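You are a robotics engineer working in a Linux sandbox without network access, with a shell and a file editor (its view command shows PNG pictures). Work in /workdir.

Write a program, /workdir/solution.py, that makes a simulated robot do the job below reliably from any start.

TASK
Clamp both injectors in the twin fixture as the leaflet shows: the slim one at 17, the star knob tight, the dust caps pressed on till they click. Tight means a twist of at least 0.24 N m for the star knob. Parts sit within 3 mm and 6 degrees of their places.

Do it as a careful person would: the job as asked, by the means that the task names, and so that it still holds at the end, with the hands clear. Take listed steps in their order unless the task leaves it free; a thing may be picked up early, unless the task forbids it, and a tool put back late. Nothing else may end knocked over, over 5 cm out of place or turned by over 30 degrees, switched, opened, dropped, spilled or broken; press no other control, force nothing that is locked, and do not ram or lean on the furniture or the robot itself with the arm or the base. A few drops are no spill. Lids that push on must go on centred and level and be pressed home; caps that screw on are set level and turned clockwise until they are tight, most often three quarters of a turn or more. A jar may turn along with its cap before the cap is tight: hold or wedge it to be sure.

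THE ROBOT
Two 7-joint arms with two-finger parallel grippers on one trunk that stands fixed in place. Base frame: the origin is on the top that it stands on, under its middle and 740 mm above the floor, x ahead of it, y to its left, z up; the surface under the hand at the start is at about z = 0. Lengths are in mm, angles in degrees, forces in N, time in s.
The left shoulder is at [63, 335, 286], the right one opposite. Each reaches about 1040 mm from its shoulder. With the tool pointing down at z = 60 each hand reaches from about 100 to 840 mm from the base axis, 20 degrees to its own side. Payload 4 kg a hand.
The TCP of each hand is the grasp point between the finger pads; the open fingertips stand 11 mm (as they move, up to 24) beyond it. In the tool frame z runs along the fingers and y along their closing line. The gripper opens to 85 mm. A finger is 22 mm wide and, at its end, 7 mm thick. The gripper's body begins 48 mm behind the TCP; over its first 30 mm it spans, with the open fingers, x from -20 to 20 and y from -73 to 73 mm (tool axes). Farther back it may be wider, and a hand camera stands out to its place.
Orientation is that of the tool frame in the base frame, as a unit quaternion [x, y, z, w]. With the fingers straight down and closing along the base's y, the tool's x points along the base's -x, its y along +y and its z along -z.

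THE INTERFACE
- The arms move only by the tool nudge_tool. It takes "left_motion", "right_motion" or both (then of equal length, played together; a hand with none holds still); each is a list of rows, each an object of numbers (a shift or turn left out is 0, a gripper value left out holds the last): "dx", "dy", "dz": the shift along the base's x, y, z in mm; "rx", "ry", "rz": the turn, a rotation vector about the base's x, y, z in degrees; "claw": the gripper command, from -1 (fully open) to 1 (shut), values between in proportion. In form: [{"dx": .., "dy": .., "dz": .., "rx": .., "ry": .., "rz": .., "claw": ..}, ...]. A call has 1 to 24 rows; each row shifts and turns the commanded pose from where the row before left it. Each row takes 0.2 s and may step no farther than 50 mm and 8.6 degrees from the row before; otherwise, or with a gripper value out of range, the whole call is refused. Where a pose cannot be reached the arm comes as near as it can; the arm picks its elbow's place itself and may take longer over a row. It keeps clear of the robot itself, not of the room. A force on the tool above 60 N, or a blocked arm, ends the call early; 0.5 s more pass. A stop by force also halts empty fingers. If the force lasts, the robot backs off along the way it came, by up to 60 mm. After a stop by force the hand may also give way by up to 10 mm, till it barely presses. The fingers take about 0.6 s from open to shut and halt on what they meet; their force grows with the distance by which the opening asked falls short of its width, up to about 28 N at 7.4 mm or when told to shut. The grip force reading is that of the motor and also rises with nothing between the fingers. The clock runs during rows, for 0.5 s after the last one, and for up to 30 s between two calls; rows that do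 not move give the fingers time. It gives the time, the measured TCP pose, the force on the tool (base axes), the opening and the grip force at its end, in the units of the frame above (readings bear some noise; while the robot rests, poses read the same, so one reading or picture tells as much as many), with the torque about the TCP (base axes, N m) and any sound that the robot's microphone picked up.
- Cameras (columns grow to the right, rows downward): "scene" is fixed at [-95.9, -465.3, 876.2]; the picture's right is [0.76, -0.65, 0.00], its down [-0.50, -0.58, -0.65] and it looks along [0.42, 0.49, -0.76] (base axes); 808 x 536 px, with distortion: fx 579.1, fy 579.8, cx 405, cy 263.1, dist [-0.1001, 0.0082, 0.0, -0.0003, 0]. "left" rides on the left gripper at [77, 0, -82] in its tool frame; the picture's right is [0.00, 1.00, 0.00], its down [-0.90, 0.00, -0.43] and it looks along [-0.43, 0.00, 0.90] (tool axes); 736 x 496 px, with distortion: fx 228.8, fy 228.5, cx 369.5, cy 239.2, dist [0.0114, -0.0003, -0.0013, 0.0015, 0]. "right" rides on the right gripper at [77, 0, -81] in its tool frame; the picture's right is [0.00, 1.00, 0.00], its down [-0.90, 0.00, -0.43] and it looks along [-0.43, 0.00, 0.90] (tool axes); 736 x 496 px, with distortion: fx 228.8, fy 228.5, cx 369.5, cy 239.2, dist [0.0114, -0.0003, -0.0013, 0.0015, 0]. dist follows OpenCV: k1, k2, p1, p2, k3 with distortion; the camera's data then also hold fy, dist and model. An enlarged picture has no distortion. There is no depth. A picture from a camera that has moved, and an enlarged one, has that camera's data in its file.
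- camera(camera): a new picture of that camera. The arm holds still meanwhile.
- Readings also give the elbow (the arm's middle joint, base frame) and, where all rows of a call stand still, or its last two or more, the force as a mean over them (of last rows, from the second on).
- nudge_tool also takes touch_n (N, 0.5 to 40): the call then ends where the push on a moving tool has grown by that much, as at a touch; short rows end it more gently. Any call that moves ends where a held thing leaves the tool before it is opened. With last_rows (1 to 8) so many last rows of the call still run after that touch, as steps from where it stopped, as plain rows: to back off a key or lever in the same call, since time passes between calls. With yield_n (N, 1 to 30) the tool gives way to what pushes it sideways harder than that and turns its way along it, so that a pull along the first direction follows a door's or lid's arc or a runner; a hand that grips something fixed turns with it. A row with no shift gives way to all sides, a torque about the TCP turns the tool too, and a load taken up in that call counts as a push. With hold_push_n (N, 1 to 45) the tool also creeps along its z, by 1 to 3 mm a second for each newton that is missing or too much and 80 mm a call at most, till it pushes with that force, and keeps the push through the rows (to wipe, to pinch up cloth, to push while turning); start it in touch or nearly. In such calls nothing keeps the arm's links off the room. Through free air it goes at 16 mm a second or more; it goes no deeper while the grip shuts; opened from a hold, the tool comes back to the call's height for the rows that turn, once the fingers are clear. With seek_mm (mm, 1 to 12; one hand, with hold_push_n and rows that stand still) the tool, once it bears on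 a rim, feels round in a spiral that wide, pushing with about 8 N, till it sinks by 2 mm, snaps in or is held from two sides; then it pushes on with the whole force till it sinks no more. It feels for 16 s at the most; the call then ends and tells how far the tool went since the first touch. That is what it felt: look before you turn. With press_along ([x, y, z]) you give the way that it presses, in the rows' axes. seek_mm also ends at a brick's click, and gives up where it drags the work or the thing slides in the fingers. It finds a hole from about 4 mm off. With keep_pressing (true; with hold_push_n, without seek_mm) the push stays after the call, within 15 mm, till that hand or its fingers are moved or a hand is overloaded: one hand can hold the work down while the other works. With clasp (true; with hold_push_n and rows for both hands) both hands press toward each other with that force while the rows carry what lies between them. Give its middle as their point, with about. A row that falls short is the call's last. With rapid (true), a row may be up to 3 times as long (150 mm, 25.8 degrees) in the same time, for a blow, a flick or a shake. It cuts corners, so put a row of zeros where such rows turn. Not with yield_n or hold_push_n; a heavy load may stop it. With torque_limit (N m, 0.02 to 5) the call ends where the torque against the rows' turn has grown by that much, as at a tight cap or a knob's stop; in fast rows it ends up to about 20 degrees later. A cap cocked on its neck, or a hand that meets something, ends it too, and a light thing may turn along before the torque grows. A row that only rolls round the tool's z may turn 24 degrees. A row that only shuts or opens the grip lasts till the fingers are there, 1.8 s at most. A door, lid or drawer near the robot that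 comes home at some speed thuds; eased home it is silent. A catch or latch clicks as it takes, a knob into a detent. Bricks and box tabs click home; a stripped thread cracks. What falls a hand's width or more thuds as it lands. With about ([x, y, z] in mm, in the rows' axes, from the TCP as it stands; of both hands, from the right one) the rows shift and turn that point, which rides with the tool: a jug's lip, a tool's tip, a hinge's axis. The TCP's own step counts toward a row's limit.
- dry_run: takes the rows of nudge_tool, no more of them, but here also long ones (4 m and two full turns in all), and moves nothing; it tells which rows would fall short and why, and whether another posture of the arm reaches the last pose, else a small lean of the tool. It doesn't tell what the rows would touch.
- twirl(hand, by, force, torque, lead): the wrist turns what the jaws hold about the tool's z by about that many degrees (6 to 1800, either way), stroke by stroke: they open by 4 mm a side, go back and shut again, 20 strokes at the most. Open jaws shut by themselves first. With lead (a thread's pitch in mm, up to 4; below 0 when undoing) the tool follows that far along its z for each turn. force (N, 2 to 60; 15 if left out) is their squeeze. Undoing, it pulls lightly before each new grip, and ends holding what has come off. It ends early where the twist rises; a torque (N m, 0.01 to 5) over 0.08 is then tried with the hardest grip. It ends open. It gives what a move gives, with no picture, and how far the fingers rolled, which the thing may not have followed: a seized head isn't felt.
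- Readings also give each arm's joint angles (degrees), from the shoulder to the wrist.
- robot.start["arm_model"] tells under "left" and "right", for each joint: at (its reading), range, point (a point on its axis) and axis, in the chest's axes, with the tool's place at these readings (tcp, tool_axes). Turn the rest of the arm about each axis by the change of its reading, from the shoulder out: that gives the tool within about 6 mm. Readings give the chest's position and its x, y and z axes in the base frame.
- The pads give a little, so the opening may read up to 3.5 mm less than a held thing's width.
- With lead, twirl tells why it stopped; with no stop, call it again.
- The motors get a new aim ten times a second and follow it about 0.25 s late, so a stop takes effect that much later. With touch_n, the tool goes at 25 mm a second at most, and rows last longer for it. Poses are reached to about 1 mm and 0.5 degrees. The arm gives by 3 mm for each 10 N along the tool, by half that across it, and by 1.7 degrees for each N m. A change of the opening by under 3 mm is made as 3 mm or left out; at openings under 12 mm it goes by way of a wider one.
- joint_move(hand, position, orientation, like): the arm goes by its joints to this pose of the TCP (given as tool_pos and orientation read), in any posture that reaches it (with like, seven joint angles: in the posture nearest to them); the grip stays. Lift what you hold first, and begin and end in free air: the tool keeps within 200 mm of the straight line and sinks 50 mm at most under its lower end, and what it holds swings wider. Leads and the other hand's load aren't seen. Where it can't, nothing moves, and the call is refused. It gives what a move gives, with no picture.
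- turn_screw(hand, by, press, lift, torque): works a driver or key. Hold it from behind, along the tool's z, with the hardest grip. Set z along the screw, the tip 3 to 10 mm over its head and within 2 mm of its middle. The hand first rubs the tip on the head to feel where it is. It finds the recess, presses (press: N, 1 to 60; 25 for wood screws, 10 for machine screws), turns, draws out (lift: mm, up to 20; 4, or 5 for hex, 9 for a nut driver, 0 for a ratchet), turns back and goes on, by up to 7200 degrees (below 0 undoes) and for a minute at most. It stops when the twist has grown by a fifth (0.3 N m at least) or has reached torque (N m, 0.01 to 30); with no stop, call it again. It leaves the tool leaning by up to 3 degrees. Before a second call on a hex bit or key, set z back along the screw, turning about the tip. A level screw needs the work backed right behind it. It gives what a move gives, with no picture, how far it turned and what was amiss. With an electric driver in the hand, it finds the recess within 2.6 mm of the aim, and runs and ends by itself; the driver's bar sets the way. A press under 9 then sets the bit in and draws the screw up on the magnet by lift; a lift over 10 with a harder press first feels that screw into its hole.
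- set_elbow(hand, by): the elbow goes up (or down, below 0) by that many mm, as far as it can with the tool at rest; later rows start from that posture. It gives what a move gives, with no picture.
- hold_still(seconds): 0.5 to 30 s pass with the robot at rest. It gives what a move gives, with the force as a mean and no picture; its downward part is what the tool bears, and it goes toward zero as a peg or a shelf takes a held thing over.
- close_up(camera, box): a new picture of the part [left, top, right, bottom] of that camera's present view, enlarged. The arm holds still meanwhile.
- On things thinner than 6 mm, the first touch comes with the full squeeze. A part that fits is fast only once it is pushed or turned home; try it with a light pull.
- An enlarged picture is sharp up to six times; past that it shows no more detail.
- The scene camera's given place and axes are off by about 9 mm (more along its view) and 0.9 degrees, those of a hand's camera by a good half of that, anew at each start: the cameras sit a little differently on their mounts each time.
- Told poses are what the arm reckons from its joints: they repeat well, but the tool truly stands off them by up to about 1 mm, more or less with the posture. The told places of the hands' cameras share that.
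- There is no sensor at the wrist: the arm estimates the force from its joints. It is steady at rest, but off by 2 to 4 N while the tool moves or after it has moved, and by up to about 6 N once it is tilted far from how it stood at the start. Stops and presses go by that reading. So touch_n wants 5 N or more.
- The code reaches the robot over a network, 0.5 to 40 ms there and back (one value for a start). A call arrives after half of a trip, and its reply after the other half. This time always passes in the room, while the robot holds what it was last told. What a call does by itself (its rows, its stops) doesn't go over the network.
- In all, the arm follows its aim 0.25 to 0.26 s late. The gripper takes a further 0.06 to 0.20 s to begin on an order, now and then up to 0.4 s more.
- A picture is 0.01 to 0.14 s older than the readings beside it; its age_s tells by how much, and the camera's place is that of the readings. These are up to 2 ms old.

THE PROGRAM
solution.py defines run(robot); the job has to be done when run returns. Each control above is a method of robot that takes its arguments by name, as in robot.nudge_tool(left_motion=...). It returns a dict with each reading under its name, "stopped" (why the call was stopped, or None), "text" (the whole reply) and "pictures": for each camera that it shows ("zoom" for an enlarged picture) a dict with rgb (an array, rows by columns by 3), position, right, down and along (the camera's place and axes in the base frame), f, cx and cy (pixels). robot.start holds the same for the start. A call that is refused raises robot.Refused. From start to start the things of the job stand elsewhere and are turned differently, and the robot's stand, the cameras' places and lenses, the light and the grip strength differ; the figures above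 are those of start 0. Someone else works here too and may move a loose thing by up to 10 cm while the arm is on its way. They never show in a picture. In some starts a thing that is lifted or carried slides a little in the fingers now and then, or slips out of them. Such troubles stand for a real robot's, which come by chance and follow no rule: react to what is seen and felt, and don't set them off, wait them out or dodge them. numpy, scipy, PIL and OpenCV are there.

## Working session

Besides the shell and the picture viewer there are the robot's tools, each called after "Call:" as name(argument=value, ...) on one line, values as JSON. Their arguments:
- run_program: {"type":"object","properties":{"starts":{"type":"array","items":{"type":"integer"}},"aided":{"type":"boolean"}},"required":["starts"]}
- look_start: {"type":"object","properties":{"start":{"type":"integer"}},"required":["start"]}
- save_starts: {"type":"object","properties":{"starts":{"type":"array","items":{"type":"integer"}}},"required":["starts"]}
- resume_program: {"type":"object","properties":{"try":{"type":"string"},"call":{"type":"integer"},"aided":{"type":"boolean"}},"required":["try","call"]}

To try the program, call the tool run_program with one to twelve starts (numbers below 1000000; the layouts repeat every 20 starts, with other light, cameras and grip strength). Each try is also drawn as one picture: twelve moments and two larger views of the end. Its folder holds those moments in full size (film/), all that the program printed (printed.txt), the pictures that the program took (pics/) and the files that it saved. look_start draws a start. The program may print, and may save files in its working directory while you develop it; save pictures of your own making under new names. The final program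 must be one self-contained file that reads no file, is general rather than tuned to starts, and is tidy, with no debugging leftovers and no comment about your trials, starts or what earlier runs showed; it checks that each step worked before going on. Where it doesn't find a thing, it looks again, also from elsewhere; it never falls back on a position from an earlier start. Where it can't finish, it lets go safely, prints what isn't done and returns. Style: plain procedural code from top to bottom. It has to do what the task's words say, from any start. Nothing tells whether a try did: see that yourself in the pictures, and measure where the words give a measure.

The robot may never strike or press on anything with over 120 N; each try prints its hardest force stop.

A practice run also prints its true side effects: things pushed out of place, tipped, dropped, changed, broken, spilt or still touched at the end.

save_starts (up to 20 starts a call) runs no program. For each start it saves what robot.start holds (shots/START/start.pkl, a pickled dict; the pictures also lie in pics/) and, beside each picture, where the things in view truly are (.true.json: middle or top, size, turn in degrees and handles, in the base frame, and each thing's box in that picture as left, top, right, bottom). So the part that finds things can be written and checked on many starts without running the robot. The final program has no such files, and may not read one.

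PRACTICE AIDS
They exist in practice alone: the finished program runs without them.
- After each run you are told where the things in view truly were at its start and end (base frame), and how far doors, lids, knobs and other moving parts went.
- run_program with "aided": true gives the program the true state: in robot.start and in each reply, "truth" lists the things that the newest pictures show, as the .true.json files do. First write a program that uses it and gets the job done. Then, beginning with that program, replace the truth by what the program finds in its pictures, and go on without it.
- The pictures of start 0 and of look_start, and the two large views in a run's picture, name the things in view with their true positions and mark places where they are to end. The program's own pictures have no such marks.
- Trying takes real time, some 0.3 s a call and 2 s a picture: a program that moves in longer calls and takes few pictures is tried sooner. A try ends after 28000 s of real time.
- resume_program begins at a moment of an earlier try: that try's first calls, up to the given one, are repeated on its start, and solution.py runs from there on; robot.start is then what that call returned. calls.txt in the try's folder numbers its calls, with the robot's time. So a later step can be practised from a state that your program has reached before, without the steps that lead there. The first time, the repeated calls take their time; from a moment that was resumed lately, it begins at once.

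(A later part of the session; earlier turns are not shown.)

```bash
cd /workdir; cat dev/src/e_look.py dev/src/f_parts.py
```

```text
# ---------------------------------------------------------------- the hand cameras

MOUNT = (np.array([77.0, 0.0, -81.5]), np.array([[0, 1, 0], [-0.9024, 0, -0.4309], [-0.4309, 0, 0.9024]]).T)
SURVEY = [("left", 380, 170), ("left", 230, 90), ("left", 360, 500), ("left", 150, 590), ("left", 300, -110),
          ("right", 160, -100), ("right", 380, -130), ("right", 380, -430), ("right", 190, -590)]


def correct_view(view, lens):
    """Applies a calibration: a bias of the told place, a shift and turn of the camera, and a zoom."""
    told = shifted(view["told"], -lens["bias"])
    view["camera"] = compose(told, adjusted(standing(0, 0), lens["errors"]))
    view["f"] = view["told_f"] * (1 + lens["errors"][6])


def take_picture(job, hand, points=None):
    """A new view from a hand's camera: all of it, or enlarged round the given points."""
    lens, tool = job["lenses"][hand], tool_pose(job, hand)
    size = lens["size"]
    middle, half = size / 2, size / 2
    if points is not None:
        pixels = project(dict(lens, camera=compose(tool, MOUNT)), points)
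        half = size / 2 * np.clip(((np.ptp(pixels, axis=0) + 24) / size).max(), 1 / 6, 1)
        middle = np.clip((pixels.min(0) + pixels.max(0)) / 2, half, size - half)
    box = np.round(np.r_[middle - half, middle + half]).astype(int).tolist()
    picture = job["robot"].close_up(camera=hand, box=box)["pictures"]["zoom"]
    axes = Rotation.from_matrix(np.array([picture["right"], picture["down"], picture["along"]]).T).as_matrix()
    view = {"rgb": picture["rgb"], "hand": hand, "tool": tool, "width": opening(job, hand), "fields": {},
            "log": np.log(cv2.GaussianBlur(picture["rgb"].astype(np.float32), (0, 0), 0.8) + 25),
            "told": (np.array(picture["position"], float), axes), "told_f": picture["f"],
            "centre": np.array([picture["cx"], picture["cy"]])}
    correct_view(view, lens)
    view["depth"] = hand_depth(view, tool, view["width"])
    if points is None and "table" not in lens:
        lens["table"] = table_colour(view)
    view["table"] = lens.get("table")
    return view


def corners_of(kind, pose, margin=0.0):
    points = to_world(pose, np.concatenate(solid_corners(SHAPES[kind])))
    return np.concatenate([points + shift for shift in np.r_[LEVEL[:2], -LEVEL[:2]] * margin])


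def adjust_camera(views, lens, fixture):
    """Fits a camera's errors and the fixture's pose to several views of the fixture at once."""
    mounts = np.concatenate([np.c_[view["tool"][1], LEVEL] for view in views] + [0.3 * np.eye(6)])
    gaps = np.concatenate([view["told"][0] - compose(view["tool"], MOUNT)[0] for view in views] + [np.zeros(6)])
    lens["bias"] = np.linalg.lstsq(mounts, gaps, rcond=None)[0][3:]
    values, doubts = np.zeros(13), np.array([5, 5, 9, 0.7, 0.7, 0.7, 0.004, 20, 20, 0.7, 0, 0, 5])
    guesses = []
    for view in views:
        pose = search([view], FIXTURE, [adjusted(fixture, np.r_[0, 0, z, 0, 0, yaw]) for z in (-12, -6, 0, 6, 12)
                                        for yaw in (-1.5, 0, 1.5)], grid((18, 18, 0), 1.5), 1.5)
        guesses.append(refine([view], FIXTURE, pose, (4, 4, 4, 1, 1, 1), 3))
    for reach in (2.0, 2.0, 1.2, 0.8):
        pairs = []
        for view, pose in zip(views, guesses):
            edges = outline(view, FIXTURE, pose)
            pixels, normals = edge_pixels(view, edges, pose)
            span = max(1.5, reach * scale_at(view, pose[0]))
            targets, found = nearest_edges(view, pixels, normals, span)
            pairs.append((view, edges[found, :3], targets[found], normals[found] / span))

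        def misfit(trial):
            lens["errors"] = trial[:7]
            for view in views:
                correct_view(view, lens)
            pose = adjusted(fixture, trial[7:])
            return np.concatenate([((project(view, to_world(pose, points)) - targets) * normals).sum(1)
                                   for view, points, targets, normals in pairs])

        values = solve(misfit, solve(misfit, values, doubts, 2.0), doubts, 0.3)
        misfit(values)
        guesses = [adjusted(fixture, values[7:])] * len(views)
    return guesses[0]


def red_end(views, fixture):
    """1 if the red mark of bore 17 is at the fixture's +x end, -1 if at the other, 0 if it isn't seen."""
    votes = 0.0
    for view, end, face in itertools.product(views, (1, -1), (1, -1)):
        spots = to_world(fixture, grid((12, 0, 6), 2) + (end * BORE_OFFSET, face * 28.2, 18))
        spots = spots[is_seen(view, spots, [(FIXTURE, fixture)])]
        if len(spots):
            votes += end * sample(colour_mask(view, "red"), project(view, spots)).sum()
    return int(np.sign(votes)) if abs(votes) > 8 else 0


def calibrate(job, hand, rough):
    """Looks at the fixture from all round. Keeps its pose as this hand sees it and returns the views."""
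    maps, points = obstacle_maps(job), hand_points(FULLY_OPEN)
    bearing, views = heading(rough[0] - SHOULDERS[hand]), []
    turns = [(35, 0), (90, -14), (145, 14), (215, -14), (270, 14), (325, 0)]
    for twist, tilt in turns if hand == "left" else turns[::-1]:
        axes = pointing(bearing + twist, tilt)
        choices = [(rough[0] + (0, 0, 215) + out * pointing(bearing + twist)[:, 0], axes) for out in (40, 0, -40)]
        goal = next((pose for pose in choices if strain(hand, pose) < np.inf and room(maps, points, pose) >= 15), None)
        if goal is not None and travel(job, hand, goal):
            views.append(take_picture(job, hand, corners_of("fixture", rough, 10)))
    if len(views) >= 4:
        pose = adjust_camera(views, job["lenses"][hand], rough)
        if agreement(views, FIXTURE, pose)[0] > 0.5:
            job["fixture"][hand] = pose
    return views


def survey_stop(hand, x, y):
    yaw = 180 + np.clip(heading(np.array([x, y]) - SHOULDERS[hand][:2]), -40, 40) * (x < 200)
    return hand, (np.array([x, y, 340.0]), pointing(yaw))


def go_to_look(job, hand, pose):
    make_way_for(job, hand)
    if opening(job, hand) < FULLY_OPEN - 3:
        set_opening(job, hand, FULLY_OPEN)
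    return can_visit(job, hand, [pose]) and travel(job, hand, pose)


def survey_view(job, hand, x, y):
    go_to_look(job, *survey_stop(hand, x, y))
    return take_picture(job, hand)


def note_furniture(job, views, fixture):
    """Starts the list of known things with the fixture and the leaflet. The wall is behind the leaflet."""
    job["things"] = [{"kind": "fixture", "pose": fixture}]
    leaflet = find_leaflet(views, fixture)
    if leaflet:
        job["things"].append({"kind": "leaflet", "pose": leaflet})
        job["wall"] = standing(corners_of("leaflet", leaflet)[:, 0].max(), 0)


def get_bearings(job):
    """Finds the fixture and the leaflet, calibrates both cameras, and returns wide views of the whole table."""
    take_posture(job, "right", PARKED["right"])
    job["parked"].add("right")
    take_posture(job, *survey_stop(*SURVEY[0]))
    wide, close = [], []
    for hand in ("left", "right"):
        wide += [survey_view(job, *stop) for stop in SURVEY if stop[0] == hand]
        rough = job["fixture"]["left"] if hand == "right" else find_fixture(wide)
        if rough is None:
            return None
        note_furniture(job, wide, rough)
        for _ in range(2):
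            if hand not in job["fixture"]:
                views = calibrate(job, hand, standing(*rough[0][:2], 0, heading(rough[1][:, 0])))
        if hand not in job["fixture"]:
            return None
        close += views
        for view in wide:
            correct_view(view, job["lenses"][view["hand"]])
    end = red_end(close, job["fixture"]["left"])
    if not end:
        return None
    job["fixture"] = {hand: compose(pose, standing(0, 0, 0, 90 - 90 * end)) for hand, pose in job["fixture"].items()}
    return wide


# ---------------------------------------------------------------- the parts
# length: along the axis. grips: places for the pads, each as its height on the axis and the width there; the first
# is for an upright part, the others for a fallen one. mouth: the foot's height where it first meets the fixture.
# seat: its height when home. rim: a face that the fingertips may meet before that. host: what it goes onto.
# tilt: how far the tool may tilt there. leans: how it can rest on a level top. look: the colour, height, length and
# width of its patch in a wide view.

SLEEVE = {"length": 32, "grips": [(24, 34.8), (26, 34.8)], "mouth": 74, "seat": 54, "host": "chamber", "tilt": 24,
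          "leans": (0, 77, 90, 180)}
INJECTOR = {"length": 120, "mouth": 84, "seat": 35, "rim": 86, "tilt": 62, "leans": (88,), "contrast": 0.77,
            "look": ("covered", 10, 120, 20)}
STEM_AND_NUT = [(101, 13.7), (79, 23), (103, 13.7)]
PARTS = {
    "chamber": {"length": 60, "grips": [(48, 32), (30, 32), (47, 32), (13, 32)], "mouth": 58, "seat": 14, "rim": 58,
                "host": "fixture", "tilt": 24, "leans": (0, 90, 180), "look": ("blue", 30, 32, 32)},
    "ring": {"length": 10, "grips": [(14, 25.7), (8, 25.7)], "mouth": 74, "seat": 43, "rim": 74,
             "host": "chamber", "tilt": 3, "leans": (0, 90), "look": ("copper", 7, 26, 26)},
    "narrow sleeve": dict(SLEEVE, look=("red", 22, 35, 35)),
    "wide sleeve": dict(SLEEVE, look=("yellow", 22, 35, 35)),
    "slim injector": dict(INJECTOR, grips=STEM_AND_NUT + [(56, 17), (30, 17)], host="narrow sleeve"),
    "thick injector": dict(INJECTOR, grips=STEM_AND_NUT + [(56, 21), (30, 21)], host="wide sleeve"),
    "bridge": {"length": 10, "grips": [(7, 28)], "mouth": 155, "seat": 123,
               "host": "fixture", "tilt": 12, "leans": (0, 90), "look": ("yellow", 21, 136, 28)},
    "washer": {"length": 4, "grips": [(6, 25.2), (5, 25.2)], "mouth": 150, "seat": 133, "rim": 133,
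               "host": "fixture", "tilt": 3, "leans": (0,), "look": ("covered", 2, 26, 26)},
    "knob": {"length": 30, "grips": [(23, 35), (23, 35)], "mouth": 150, "seat": 137, "contrast": 0.85,
             "host": "fixture", "tilt": 3, "leans": (0, 70, 90, 180), "look": ("black", 24, 36, 36)},
    "cap": {"length": 16, "grips": [(14, 18.6), (11, 18.6)], "mouth": 155, "seat": 141,
            "host": "injector", "tilt": 18, "leans": (0, 92, 180), "look": ("yellow", 10, 19, 19)},
}
AT_17, AT_21, AT_STUD = BORE_OFFSET, -BORE_OFFSET, 0.0
PLACE_NAMES = {AT_17: "at 17", AT_21: "at 21", AT_STUD: "on the stud"}
STEPS = [("chamber", AT_17), ("chamber", AT_21), ("ring", AT_17), ("ring", AT_21),
         ("narrow sleeve", AT_17), ("wide sleeve", AT_21), ("slim injector", AT_17), ("thick injector", AT_21),
         ("bridge", AT_STUD), ("washer", AT_STUD), ("knob", AT_STUD), ("cap", AT_17), ("cap", AT_21)]
HOLDERS = {
    "rack": {"parts": [("slim injector", 34, 4), ("thick injector", -34, 4)], "look": ("grey", 45, 124, 48),
             "yaws": [end + extra for end in (0, 180) for extra in (-6, -3, 0, 3, 6)]},
    "rest": {"parts": [("bridge", 0, 13)], "look": PARTS["bridge"]["look"], "yaws": (-6, -3, 0, 3, 6)},
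    "perch": {"parts": [("washer", 0, 12)], "look": ("grey", 7, 44, 38), "yaws": range(0, 180, 12)},
}
HOLDER_OF = {part: kind for kind, holder in HOLDERS.items() for part, _, _ in holder["parts"]}
KNOB_YAWS = range(0, 51, 6)
THREAD_DEPTH = 9.0


def seat_pose(job, hand, kind, place):
    return compose(job["fixture"][hand], standing(place, 0, PARTS[kind]["seat"]))


def middle_of(kind, pose):
    return to_world(pose, PARTS[kind]["length"] / 2 * UP)


def resting(kind, axes, point):
    """The pose with the given axes that has a part's middle over a point and its lowest edge at that height."""
    pose = (point - middle_of(kind, (np.zeros(3), axes)), axes)
    return shifted(pose, (point[2] - corners_of(kind, pose)[:, 2].min()) * UP)


def is_level(pose):
    return min(lean_of(pose), 180 - lean_of(pose)) < 9


def count_of(job, kind):
    return sum(thing["kind"] == kind for thing in job["things"])


def forget(job, thing):
    job["things"] = [other for other in job["things"] if other is not thing]


# ---------------------------------------------------------------- taking stock

def free_cells(job):
    """The cells of the table where nothing known stands."""
    return widened(height_map(items_of(job) + [ROBOT, (WALL, job["wall"])]), 6) == 0


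def brightness(views, pose):
    """How light the upper body of a standing injector looks."""
    spots = to_world(pose, np.outer(np.arange(56, 82, 2), UP))
    return np.mean([sample(view["log"], project(view, spots)).mean() for view in best_views(views, spots[0])])


def spot_things(job, views, wanted):
    """Adds the best match in wide views for each wanted kind of holder or standing part to the known things."""
    found, free = [], free_cells(job)
    for kind in set(wanted):
        if kind in HOLDERS:
            holder = HOLDERS[kind]
            shape = join(SHAPES[kind], *[placed(SHAPES[part], x, z) for part, x, z in holder["parts"]])
            matches = candidates(views, shape, holder["look"], free, 7, holder["yaws"])
        else:
            matches = candidates(views, SHAPES[kind], PARTS[kind]["look"], free, 5, KNOB_YAWS if kind == "knob" else (0,))
        found += [(score + 0.3 * (kind in ("rest", "rack")), kind, pose) for score, pose in matches if score > 0.7]
    wanted = list(wanted)
    for _, kind, pose in sorted(found, key=lambda entry: -entry[0]):
        if kind in wanted and height_at(free_cells(job), pose[0]):
            wanted.remove(kind)
            if kind == "rack" and np.less(*[brightness(views, compose(pose, standing(x, 0, 4))) for x in (34, -34)]):
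                pose = compose(pose, standing(0, 0, 0, 180))
            job["things"].append({"kind": kind, "pose": pose})
            for part, x, z in HOLDERS.get(kind, {}).get("parts", []):
                if not count_of(job, part):
                    job["things"].append({"kind": part, "pose": compose(pose, standing(x, 0, z))})


def take_stock(job, views):
    """Maps the table from the wide views: the job's things, other things, and the bare spots."""
    note_furniture(job, views, job["fixture"]["left"])
    spot_things(job, views, [*HOLDERS, *[kind for kind, _ in STEPS if kind not in HOLDER_OF]])
    for view in views:
        view["fields"]["other"] = unexplained(view, "covered", items_of(job) + [ROBOT])
    other = (colour_map(views, "other", 0) > 0.8) & (widened(height_map([ROBOT]), 60) == 0)
    job["clutter"] = ndimage.binary_opening(other, iterations=2) * np.float32(70)
    job["bare"] = ndimage.binary_closing(colour_map(views, "bare", 0) > 0.5, iterations=2)
    job["table"] = ndimage.binary_closing(job["bare"] | (height_map(items_of(job) + [ROBOT]) > 0), iterations=8)
```

```bash
cd /workdir; cat dev/src/g_measure.py
```

```text
# ---------------------------------------------------------------- measuring a part from close by

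def screens_for(job, thing):
    return [item for item in items_of(job, thing) if np.linalg.norm((item[1][0] - thing["pose"][0])[:2]) < 200]


def likeness(view, kind, pose, screens=()):
    """How well a view shows a part at a pose, by its edges. It is 0 where the part's colour is missing."""
    spots = outline(view, SHAPES[kind], pose, screens)[:, :3]
    if len(spots) < 20:
        return 0.0
    if kind == "knob" and not is_level(pose):  # Any dark straight edge would pass for its side.
        spots = grid((7, 7, 12), 3.5) + 15 * UP
    coloured = cv2.dilate(colour_mask(view, PARTS[kind]["look"][0]), np.ones((9, 9)))
    share = sample(coloured, project(view, to_world(pose, spots))).mean()
    return agreement([view], SHAPES[kind], pose, screens)[0] * (share > 0.19) / PARTS[kind].get("contrast", 1)


def turned(kind, pose, axes):
    """A part's pose after a turn about its middle."""
    middle = middle_of(kind, pose)
    return middle + axes @ (pose[0] - middle), axes @ pose[1]


def fit_resting(view, kind, pose, span, screens, settled=True):
    """Fits a part within span of a pose, as (score, pose). An unsettled part may also lean or lie higher."""
    free_yaw = kind == "bridge" or not is_level(pose)
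    poses = [turned(kind, pose, turn(z=yaw)) for yaw in ((-6, -4, -2, 0, 2, 4, 6) if free_yaw else (0,))]
    if kind == "knob":
        poses = [compose(other, standing(0, 0, 0, yaw)) for other in poses[::3] for yaw in KNOB_YAWS]
    elif "injector" in kind and is_level(pose) and not settled:
        poses += [turned(kind, pose, turn(*lean) @ pose[1].T) for lean in grid((5, 5, 0), 2.5)]
    pose = search([view], SHAPES[kind], poses, grid((span, span, 0), 0.8), 0.8, screens)
    lean = 3.0 if not settled else 1.0 if "injector" in kind or not is_level(pose) else 0.0
    doubts = (2, 2, 0.7 if settled else 2, lean, lean, 3 * (free_yaw or kind == "knob"))
    pose = refine([view], SHAPES[kind], pose, doubts, 0.9 if settled else 1.6, screens)
    return likeness(view, kind, pose, screens), pose


def measure_resting(job, hand, thing, span, least=0.42):
    """Looks closely for a part within span of where it should be, and keeps its pose if it is there."""
    kind, pose = thing["kind"], thing["pose"]
    view, screens = take_picture(job, hand, corners_of(kind, pose, span + 4)), screens_for(job, thing)
    on_table = corners_of(kind, pose)[:, 2].min() < 2 and min(abs(lean_of(pose) - lean) for lean in PARTS[kind]["leans"]) < 2
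    fits = [fit_resting(view, kind, pose, span, screens, on_table or "fell" not in thing)]
    if "fell" in thing and kind in ("chamber", "cap"):
        score, reverse = fit_resting(view, kind, turned(kind, pose, turn(*(180 * pose[1][:, 1]))), span, screens)
        fits.append((score - 0.02, reverse))
    score, pose = best_of(fits)
    if score > least:
        thing["pose"] = pose
    return score > least


def measure_held(view, thing):
    """Finds how a part lies in the fingers, where it may have slid or swung. Tells whether it is there."""
    kind, tool = thing["kind"], view["tool"]
    shape, before = SHAPES[kind], compose(tool, thing["in_hand"])
    pivot = (fingertip(thing["width"]) - 8) * UP
    swings = [turn(y=angle) for angle in (-4, 4, -8, 8, -13, 13, -19, 19)] + [turn(x=angle) for angle in (-9, 9)]
    swung = [compose(tool, compose((pivot - swing @ pivot, swing), thing["in_hand"])) for swing in swings]
    level = np.c_[np.cross(tool[1][:, 1], UP), tool[1][:, 1], UP]
    reach = 8 + PARTS[kind]["length"] / 8
    falls, slides = [grid((span, 0.8, reach), 0.8, level) - (reach - 5) * UP for span in (0.8, 9)]
    spin = 2.0 if kind == "knob" else 0.7 if kind == "bridge" else 0.0
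    fits = []
    for surprise, pose in ((0, before), (0.02, search([view], shape, [before], falls, 0.8)),
                           (0.07, search([view], shape, [before], slides, 0.8)),
                           (0.13, search([view], shape, swung, slides, 0.8))):
        pose = refine([view], shape, pose, (1.2, 1, 1.2, 0.5, 1, spin), 1.2, axes=tool[1])
        fits.append((agreement([view], shape, pose)[0] - surprise, pose))
    pose = best_of(fits)[1]
    if agreement([view], shape, pose)[0] < 0.4:
        return False
    thing["in_hand"] = compose(inverse(tool), pose)
    return True


def measure_target(job, view, thing, place):
    """The seat's pose, corrected by what the view shows of the part or the fixture that it lies on."""
    hand, host = view["hand"], PARTS[thing["kind"]]["host"]
    if host == "injector":
        host = "slim injector" if place == AT_17 else "thick injector"
    guess = job["fixture"][hand] if host == "fixture" else seat_pose(job, hand, host, place)
    screens = [(SHAPES[other["kind"]], other["pose"]) for other in job["things"]
               if other["kind"] != host and ("seated" in other or other["kind"] == "fixture")]
    screens.append((SHAPES[thing["kind"]], compose(view["tool"], thing["in_hand"])))
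    pose = search([view], SHAPES[host], [guess], grid((1.5, 1.5, 0), 0.5), 0.5, screens)
    pose = refine([view], SHAPES[host], pose, (0.7, 0.7, 0, 0, 0, 0), 0.7, screens)
    score, count = agreement([view], SHAPES[host], pose, screens)
    return shifted(seat_pose(job, hand, thing["kind"], place), (pose[0] - guess[0]) * (score > 0.4 and count > 30))


def is_seated(job, hand, thing, place):
    """Looks whether a part that was let go sits in its seat."""
    kind, seat = thing["kind"], seat_pose(job, hand, thing["kind"], place)
    view = take_picture(job, hand, corners_of(kind, seat, 6))
    shape, screens = SHAPES[kind], screens_for(job, thing)
    poses = [compose(seat, standing(0, 0, 0, yaw)) for yaw in (KNOB_YAWS if kind == "knob" else (0,))]
    pose = search([view], shape, poses, grid((1, 1, 8), 0.5), 0.5, screens)
    pose = refine([view], shape, pose, (0.5, 0.5, 2, 1, 1, 3 * (kind in ("knob", "bridge"))), 0.7, screens)
    return likeness(view, kind, pose, screens) > 0.42 and abs(pose[0][2] - seat[0][2]) < 4


# ---------------------------------------------------------------- looking for a part that has gone

DULL = ("black", "covered")
ODD_LEANS = {"bridge": (4, 8, 13, 19, 26, 40, 57, 72), "ring": (18, 40, 65), "washer": (18, 40, 65),
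             "injector": (50, 62, 72, 80, 97, 106, 117), "other": (16, 35, 55, 73, 107, 125, 145, 164)}


def lose(job, thing, near):
    """Notes that a part is no longer where it was, and round which point to look for it."""
    forget(job, thing)
    job["lost"].append({"kind": thing["kind"], "pose": thing["pose"], "near": np.r_[near[:2], 0.0],
                        "looks": thing.get("looks", 0)})


def ground_point(view, pixel, heights):
    """Where the ray through a pixel first meets a height map."""
    ray = view["camera"][1] @ unit(np.r_[pixel - view["centre"], view["f"]])
    points = view["camera"][0] + np.outer(np.arange(60, 800, 2.0), ray)
    below = points[:, 2] < height_at(heights, points)
    return points[below.argmax()] if below.any() else None


def suspects(job, view, lost):
    """The places of patches in a wide view that have a lost part's colour and about its size, likeliest first."""
    part = PARTS[lost["kind"]]
    colour, _, length, width = part["look"]
    items = [(SHAPES[thing["kind"]], thing["pose"]) for thing in job["things"]
             if colour in DULL or thing["kind"] not in ("fixture", *HOLDERS)] + [ROBOT] * (colour in DULL)
    mask = cv2.morphologyEx(unexplained(view, colour, items).astype(np.uint8), cv2.MORPH_CLOSE, np.ones((5, 5)))
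    _, _, stats, middles = cv2.connectedComponentsWithStats(cv2.morphologyEx(mask, cv2.MORPH_OPEN, np.ones((2, 2))))
    heights = height_map(items_of(job)) + min(part["length"], width) / 2
    possible = job["table"] & ((job["clutter"] == 0) | (lost["pose"] is None))
    found = []
    for area, pixel in zip(stats[1:, cv2.CC_STAT_AREA], middles[1:]):
        point = ground_point(view, pixel, heights)
        if point is not None and unit(view["camera"][0] - point)[2] > 0.55 and height_at(possible, point):
            size = area / scale_at(view, point) ** 2 / (max(length, part["length"]) * width)
            if 0.1 < size < 3:
                found.append((np.linalg.norm(point - lost["near"]) / 200 + abs(np.log(size)), point))
    return [point for _, point in sorted(found, key=lambda entry: entry[0])[:4]]


def hiding_places(job, lost):
    """Points on the fixture and the holders, where a small dull part doesn't stand out: at first only those near by."""
    points = [point for thing in job["things"] if thing["kind"] in ("fixture", *HOLDERS)
              for point in to_world(thing["pose"], grid(SHAPES[thing["kind"]]["boxes"][0][1] * (1, 1, 0), 35))]
    heights, reach = ndimage.minimum_filter(height_map(items_of(job)), 7), np.inf if lost["looks"] > 1 else 75
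    points = sorted(points, key=lambda point: np.linalg.norm(point - lost["near"]))
    return [np.r_[point[:2], height_at(heights, point)] for point in points if np.linalg.norm(point - lost["near"]) < reach]


def sight_is_free(heights, point, eye):
    line = point + np.outer(np.arange(45, 200, 5), unit(eye - point))
    return (line[:, 2] > height_at(heights, line)).all()


def lookouts(job, point, distance):
    """The (hand, pose) pairs from which a camera sees a point from about a distance: one for each side, best first."""
    maps, points, found = obstacle_maps(job), hand_points(FULLY_OPEN), []
    for hand, yaw, tilt, farther in itertools.product(SHOULDERS, range(0, 360, 30), (0, -20, 20, 40), (0, 60, 130)):
        axes = pointing(yaw, tilt)
        pose = (point - axes @ (50, 0, distance + farther + MOUNT[0][2]), axes)
        found.append((strain(hand, pose) + (abs(tilt) + farther) / 4 + 8 * (hand in job["parked"]), yaw, hand, pose))
    chosen = {}
    for cost, yaw, hand, pose in sorted(found, key=lambda entry: entry[0]):
        if (cost < np.inf and len(chosen) < 3 and all(abs((yaw - other + 180) % 360 - 180) > 80 for other in chosen)
                and room(maps, points, pose) >= 15 and sight_is_free(maps[0], point, compose(pose, MOUNT)[0])):
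            chosen[yaw] = (hand, pose)
    return list(chosen.values())


def come_close(job, point, side):
    """Brings a camera near a point, unless one is there, and returns its hand, or None if neither can see it."""
    for hand in SHOULDERS:
        tool = tool_pose(job, hand)
        x, y, z = to_local(tool, point)
        if -10 < x < 130 and abs(y) < 70 and 70 < z < 170 and sight_is_free(height_map(items_of(job)), point, compose(tool, MOUNT)[0]):
            return hand
    stops = lookouts(job, point, 200)
    for hand, pose in stops[side % 3:] + stops[:side % 3]:
        if go_to_look(job, hand, pose):
            return hand
    return None


def fit_fallen(view, kind, point, span, leans, screens, settled):
    """The best fit of a part within span of a point, on the table or on what stands there, as (score, pose)."""
    size = max(PARTS[kind]["length"], PARTS[kind]["look"][2])
    step, support = 1.2 + size / 90, ndimage.minimum_filter(height_map(screens), 3)
    shifts, fits = grid((span, span, 0), step), []
    for lean in leans:
        spins = np.arange(0, 360, min(20, 600 / size)) if lean % 180 or kind == "bridge" else [0]
        tries = []
        for yaw in KNOB_YAWS if kind == "knob" and not lean % 180 else spins:
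            tipped = turn(x=lean) if kind == "bridge" and lean > 30 else turn(y=lean)
            pose = resting(kind, turn(z=yaw) @ tipped, np.r_[point[:2], 0])
            corners = corners_of(kind, pose)[::9]
            under = corners[corners[:, 2] < np.median(corners[:, 2]) + 3] + shifts[:, None]
            lifts = (height_at(support, under) - under[..., 2]).max(1)
            buried = np.any([is_inside(shape, to_local(place, under + UP), 2).any(1) for shape, place in screens]
                            + [lifts < -np.inf], 0)
            places = np.r_[shifts[~buried], (shifts + np.outer(lifts, UP))[buried | (lifts > 1)]]
            tries.append(best_shift([view], SHAPES[kind], pose, places, step))
        fits += sorted(tries, key=lambda entry: -entry[0])[:2]
    return best_of([fit_resting(view, kind, pose, 2.4, screens, settled) for _, pose in sorted(fits, key=lambda entry: -entry[0])[:6]])


def examine(job, lost, point, leaning):
    """Looks from close by whether a lost part rests near a point, level or leaning on something. Returns its pose."""
    kind, hand = lost["kind"], come_close(job, point, lost["looks"] - 1)
    if hand is None:
        return None
    size = max(PARTS[kind]["length"], PARTS[kind]["look"][2])
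    span = 14 + size / 5
    view = take_picture(job, hand, point + grid((span + size / 2, span + size / 2, 0), span + size / 2))
    screens = screens_for(job, {"pose": (point, LEVEL)})
    score, pose = fit_fallen(view, kind, point, span, PARTS[kind]["leans"], screens, True)
    if leaning and score < (0.86 if kind == "bridge" else 0.7) and height_at(widened(height_map(screens), size / 2 + span), point) > 0:
        other = fit_fallen(view, kind, point, span, ODD_LEANS.get(kind.split()[-1], ODD_LEANS["other"]), screens, False)
        score, pose = best_of([(score, pose), (other[0] - 0.06, other[1])])
    return pose if score > (0.5 if leaning else 0.64) else None


def find_in_place(job, lost):
    """Looks whether a lost part is in a seat near by, or where it stood. Returns it as a thing."""
    kind, family = lost["kind"], lost["kind"].split()[-1]
    taken = [thing.get("seated") for thing in job["things"] if thing["kind"].endswith(family)]
    for place in [place for other, place in STEPS if other.endswith(family) and place not in taken] + [None]:
        pose = lost["pose"] if place is None else shifted(seat_pose(job, "left", kind, place), THREAD_DEPTH * (kind == "knob") * UP)
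        if pose is not None and np.linalg.norm((pose[0] - lost["near"])[:2]) < 70:
            thing = {"kind": kind, "pose": pose, "fell": True}
            hand = come_close(job, to_world(pose, PARTS[kind]["length"] * UP), lost["looks"] - 1)
            if hand and measure_resting(job, hand, thing, 2.4, 0.55):
                if (kind, place) in STEPS and kind not in ("knob", "cap") and is_seated(job, hand, thing, place):
                    thing.update(seated=place, pose=seat_pose(job, hand, kind, place))
                return thing
    return None


def places_to_examine(job, lost):
    """Looks round where a lost part was last seen and, from the second time on, all over the table."""
    height = height_at(widened(height_map(items_of(job)), 30), lost["near"])
    stops = lookouts(job, lost["near"] + height * UP, 380 - 0.7 * height)
    if lost["looks"] > 1:
        stops += sorted([survey_stop(*stop) for stop in SURVEY], key=lambda stop: np.linalg.norm(stop[1][0] - lost["near"]))
    for number, (hand, stop) in enumerate(stops):
        if go_to_look(job, hand, stop):
            yield from [(point, True) for point in suspects(job, take_picture(job, hand), lost)]
        if lost["kind"] in ("knob", "washer") and number == (0 if lost["looks"] == 1 else len(stops) - 1):
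            yield from [(point, False) for point in hiding_places(job, lost)]


def find_fallen(job, lost):
    examined = []
    for point, leaning in places_to_examine(job, lost):
        if all(np.linalg.norm(point - other) > 20 for other in examined):
            examined.append(point)
            pose = examine(job, lost, point, leaning)
            if pose:
                return {"kind": lost["kind"], "pose": pose, "fell": True}
    return None


def look_again(job, lost):
    lost["looks"] += 1
    thing = find_in_place(job, lost) or find_fallen(job, lost)
    if thing:
        job["lost"] = [other for other in job["lost"] if other is not lost]
        job["clutter"] *= widened(height_map([(SHAPES[thing["kind"]], thing["pose"])]), 15) == 0
        job["things"].append(dict(thing, looks=lost["looks"]))


def look_for_holder(job, kind):
    """Surveys the table again for the holder of a part, which may have been moved with it."""
    holder = HOLDER_OF[kind]
    before = job["things"]
    job["things"] = [thing for thing in before
                     if "seated" in thing or "fell" in thing or holder not in (thing["kind"], HOLDER_OF.get(thing["kind"]))]
    spot_things(job, [survey_view(job, *stop) for stop in SURVEY], [holder])
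    if count_of(job, holder):
        job["lost"] = [lost for lost in job["lost"] if HOLDER_OF.get(lost["kind"]) != holder]
        job["clutter"] *= widened(height_map(items_of(job)), 15) == 0
    else:
        job["things"] = before
```

```bash
cd /workdir; cat dev/src/h_plan.py
```

```text
# ---------------------------------------------------------------- planning a carry
# A part that can't go straight to its seat is first stood on a bare spot. One that lies is taken with the tool tilted
# toward its top and turned upright by a quarter turn; one that is upside down is laid on its side first.

HOVER = 60.0
TILTS = (0, -10, -17, -23, -29, -35, -41, 15, 30, 50, 56, 62)
SPARES_AND_LIFTS = ((16, 0), (9, 0), (9, 3.5), (9, 7))


def kept_above(tool, width, height):
    """A tool pose, raised if the fingertips' lowest corner lies under a height."""
    lowest = to_world(tool, fingertip(width) * UP)[2] - 11 * abs(tool[1][2, 0])
    return shifted(tool, max(0.0, height - lowest) * UP)


def grips_for(kind, pose):
    """The places where the pads can take a part: across its axis or, on a short one that lies, by its ends."""
    part = PARTS[kind]
    grips = [{"at": at, "width": width, "endwise": False} for at, width in part["grips"]]
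    if lean_of(pose) < 30:
        return grips[:1]
    if kind == "bridge":
        return []
    ends = {"at": part["length"] / 2, "width": part["length"], "endwise": True}
    return grips[1:] + [ends] * int(abs(lean_of(pose) - 90) < 25 and part["length"] < 70)


def grip_yaw(kind, pose, grip):
    """The yaw, or its opposite, that a grip must have, or None where any will do."""
    if kind == "bridge":
        return heading(pose[1][:, 0])
    return None if is_level(pose) else heading(pose[1][:, 2]) + 90 * grip["endwise"]


def grip_pose(kind, pose, grip):
    """The tool's pose for taking a part with a grip."""
    yaw, needed = grip["yaw"], grip_yaw(kind, pose, grip)
    axes = pointing(yaw if needed is None else yaw + (needed - yaw + 90) % 180 - 90, grip["tilt"])
    tool = (to_world(pose, grip["at"] * UP) - axes[:, 2] * (fingertip(grip["width"]) - 10), axes)
    if kind == "washer" and grip["tilt"]:  # It is so thin that only the low corner of a tilted pad reaches it.
        tool = shifted(tool, 5 * np.sign(axes[2, 0]) * axes[:, 0])
    return shifted(kept_above(tool, grip["width"], grip["floor"] + (1.0 if kind == "washer" else 2.5)), grip["lift"] * UP)


def overlap(kind, pose, tool, grip):
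    """How deep within the pads the part's axis reaches near the grip."""
    stretch = np.clip(grip["at"] + np.arange(-6, 13, 2), 0, PARTS[kind]["length"])
    line = to_local(tool, to_world(pose, np.outer(stretch, UP)))
    return np.minimum(fingertip(grip["width"]) - line[:, 2], 11 - abs(line[:, 0])).max()


def pose_cost(hand, tool, maps, grip):
    cost = max(strain(hand, tool), strain(hand, shifted(tool, (HOVER + 40) * UP)))
    margin = room(maps, hand_points(grip["width"], grip["width"] + grip["spare"]), tool) if cost < np.inf else 0
    return cost + 60 / margin if margin else np.inf


def repeats(job, tool):
    """A cost for each time that much the same pose was tried before."""
    return sum(25 for other in job["tried"] if np.linalg.norm(other[0] - tool[0]) < 15
               and np.linalg.norm(turn_vector(other[1] @ tool[1].T)) < 25)


def pick_choices(job, kind, pose, maps, floor=0.0, tilts=TILTS):
    """For each hand, tilt and place on the part, up to two good ways to take a part that rests at a pose."""
    picks = []
    for hand, tilt, (rank, place) in itertools.product(SHOULDERS, tilts, enumerate(grips_for(kind, pose))):
        needed, found = grip_yaw(kind, pose, place), []
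        yaws = heading(pose[1][:, 0]) + np.arange(0, 360, 10) if needed is None else (needed, needed + 180)
        for spare, lift in SPARES_AND_LIFTS:
            for yaw in yaws if all(pick["cost"] > 50 for pick in found) else ():
                grip = dict(place, yaw=yaw, tilt=tilt, spare=spare, lift=lift, floor=floor)
                tool = grip_pose(kind, pose, grip)
                cost = pose_cost(hand, tool, maps, grip) + 16 - spare + 8 * lift + 8 * rank + 0.7 * abs(tilt) * is_level(pose)
                if cost < np.inf and (not lift or overlap(kind, pose, tool, grip) > 3):
                    cost += repeats(job, tool) + 3 * (hand in job["parked"])
                    found.append({"cost": cost, "hand": hand, "grip": grip, "pick": tool,
                                  "in_hand": compose(inverse(tool), pose), "lean": lean_of(pose, yaw)})
        picks += sorted(found, key=lambda pick: pick["cost"])[::3][:2]
    return sorted(picks, key=lambda pick: pick["cost"])


def tilt_for(pick, lean):
    """The tool's tilt at which a picked part has a given lean, or None where no tilt gives that."""
    grip = pick["grip"]
    tilt = grip["tilt"] if grip["endwise"] else (grip["tilt"] - pick["lean"] + lean + 180) % 360 - 180
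    return tilt if min(TILTS) - 1 < tilt < max(TILTS) + 1 and (lean or not grip["endwise"]) else None


def end_choices(job, kind, pick, lean, point, floor, maps):
    """The plans that bring a picked part to a point with a given lean, best first."""
    tilt, plans = tilt_for(pick, lean), []
    yaws = heading(job["fixture"]["left"][1][:, 0]) + np.arange(0, 360, 180 if kind == "bridge" and point[2] else 10)
    for yaw in () if tilt is None else yaws:
        target = resting(kind, pointing(yaw, tilt) @ pick["in_hand"][1], point)
        exact = compose(target, inverse(pick["in_hand"]))
        tool = kept_above(exact, pick["grip"]["width"], floor + 3)
        cost = pose_cost(pick["hand"], tool, maps, pick["grip"]) + tool[0][2] - exact[0][2]
        if cost < np.inf:
            plans.append(dict(pick, cost=pick["cost"] + cost + 0.1 * max(tilt, 0), end=tool, target=target))
    return sorted(plans, key=lambda plan: plan["cost"])


def free_spots(job, near):
    """Some roomy bare places, well apart and nearest first, where a hand can take a part from straight above."""
    clear = ndimage.distance_transform_edt(free_cells(job) & job["bare"]) * CELL
    spots, chosen = TABLE[::6, ::6][clear[::6, ::6] > 42], []
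    for spot in sorted(spots, key=lambda spot: np.linalg.norm(spot - near) - 4 * min(height_at(clear, spot), 80)):
        in_reach = any(300 < np.linalg.norm((spot - shoulder)[:2]) < 600 for shoulder in SHOULDERS.values())
        if in_reach and len(chosen) < 8 and all(np.linalg.norm(spot - other) > 80 for other in chosen):
            chosen.append(spot)
    return chosen


def seat_maps(job, thing, place):
    """The obstacles round a seat, less the part that the new one goes onto."""
    hosts = [other for other in job["things"] if other.get("seated") == place and thing["kind"] != "ring"
             and other["kind"].endswith(PARTS[thing["kind"]]["host"])]
    return obstacle_maps(job, thing, *hosts)


def plans_to_seat(job, thing, place, picks, _):
    kind, part, maps = thing["kind"], PARTS[thing["kind"]], seat_maps(job, thing, place)
    return [dict(plan, target=None) for pick in picks
            if abs(pick["grip"]["tilt"] - pick["lean"]) < part["tilt"] and pick["grip"]["at"] > 0.6 * part["length"]
            and not (pick["grip"]["lift"] and kind in ("ring", "washer"))
            for plan in end_choices(job, kind, pick, 0, seat_pose(job, pick["hand"], kind, place)[0],
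                                    part.get("rim", 0), maps)[::4][:2]]


def plans_to_stand(job, thing, place, picks, maps):
    kind, plans = thing["kind"], []
    spots = free_spots(job, thing["pose"][0]) if "injector" not in kind else []
    for pick in picks:
        options = (end_choices(job, kind, pick, 0, spot, 0, maps)[::4][:2] for spot in spots if len(plans) < 24)
        plans += next(filter(None, options), [])
    return plans


def plans_to_lie(job, thing, place, picks, maps):
    """The plans that lay a part on its side such that it can be turned upright from there."""
    kind, plans = thing["kind"], []
    sides = [sign * lean for lean in PARTS[kind]["leans"] for sign in (1, -1) if lean % 180 and lean_of(thing["pose"]) > 30]
    spots, steep = free_spots(job, thing["pose"][0]), (-35, -41, 50, 56)
    for pick, lean, spot in itertools.product(picks, sides, spots):
        if sum(plan["hand"] == pick["hand"] for plan in plans) < 6:
            options = []
            for plan in end_choices(job, kind, pick, lean, spot, 0, maps)[::3]:
                costs = [following["cost"] for following in pick_choices(job, kind, plan["target"], maps, tilts=steep)
                         if tilt_for(following, 0) is not None and following["grip"]["at"] == PARTS[kind]["grips"][1][0]]
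                options += [dict(plan, cost=plan["cost"] + min(costs) - 4 * len(costs))] if costs else []
            plans += sorted(options, key=lambda plan: plan["cost"])[:1]
    return plans


def plan_carry(job, thing, place):
    """Chooses a hand, its grip, and where the part goes next. The robot confirms that the arm can do it."""
    kind, maps = thing["kind"], obstacle_maps(job, thing)
    floor = max(corners_of(kind, thing["pose"])[:, 2].min(), 0) if "fell" in thing else 0.0
    picks = pick_choices(job, kind, thing["pose"], maps, floor)
    for planner in (plans_to_seat, plans_to_stand, plans_to_lie):
        plans = sorted(planner(job, thing, place, picks, maps), key=lambda plan: plan["cost"])
        for hand in dict.fromkeys(plan["hand"] for plan in plans):
            make_way_for(job, hand)
            for plan in [plan for plan in plans if plan["hand"] == hand][:14]:
                if can_visit(job, hand, [plan["pick"], plan["end"]]):
                    job["tried"].append(plan["pick"])
                    return plan
    return None


def runs_into(items, points, margin):
    return any(is_inside(dict(shape, bores=[]), to_local(pose, points), -margin).any() for shape, pose in items)


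def push_lines(job, thing, items):
    """The free ways for a part to slide, the one into the widest space first, as (its rear, direction, distance)."""
    kind, pose = thing["kind"], thing["pose"]
    corners, middle, lines = corners_of(kind, pose), middle_of(kind, pose), []
    clear = ndimage.distance_transform_edt(job["table"] & (obstacle_maps(job, thing)[0] == 0)) * CELL
    on_edge = kind == "bridge" and lean_of(pose) > 30
    for direction in (grip_yaw(kind, pose, {"endwise": False}) or 0) + np.arange(0, 360, 15):
        along = turn(z=direction)[:, 0]
        behind = (middle - corners) @ along
        rear = corners[behind > behind.max() - 2].mean(0)
        topple = on_edge and abs(along @ pose[1][:, 0]) < 0.1
        rear[2] = corners[:, 2].min() + (19 if topple else min(3, PARTS[kind]["length"] / 3))
        distance = 20 if topple else 30 + 0.7 * behind.max()
        if not runs_into(items, corners[::3] + along * np.linspace(8, distance, 6)[:, None, None], -2.5):
            off_centre = abs(np.cross(along, middle - rear)[2])
            lines.append((min(height_at(clear, middle + distance * along), 50) + 40 * topple - off_centre / 2, rear, direction, distance))
    return [line[1:] for line in sorted(lines, key=lambda line: -line[0])]


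def plan_push(job, thing):
    """A stroke of the shut fingertips that slides a part which can't be gripped into the open, or lays it flat."""
    maps, points = obstacle_maps(job), hand_points(0)
    items = screens_for(job, thing) + [ROBOT, (WALL, job["wall"])]
    for rear, direction, distance in push_lines(job, thing, items):
        strokes = []
        for hand, swing, tilt, side, gap in itertools.product(SHOULDERS, range(0, 360, 30), (0, -30, 30, 50), (0, -7, 7), (18, 32)):
            axes, tip = pointing(direction + swing, tilt), rear + turn(z=direction) @ (-gap, side, -20)
            start = kept_above((tip - fingertip(0) * axes[:, 2], axes), 0, rear[2])
            end = shifted(start, (distance + gap - 9) * turn(z=direction)[:, 0])
            cost = max(strain(hand, start), strain(hand, end)) + (abs(tilt) + gap) / 5 + abs(side) + 4 * bool(swing % 90)
            if cost < np.inf and room(maps, points, start) >= 3:
                strokes.append((cost + repeats(job, start), hand, start, end))
        for _, hand, start, end in sorted(strokes, key=lambda stroke: stroke[0]):
            if not any(runs_into(items, to_world(tool, points), 2) for tool in straight(start, end, 12)):
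                make_way_for(job, hand)
                if can_visit(job, hand, [start, end]):
                    job["tried"].append(start)
                    return hand, start, end
    return None
```

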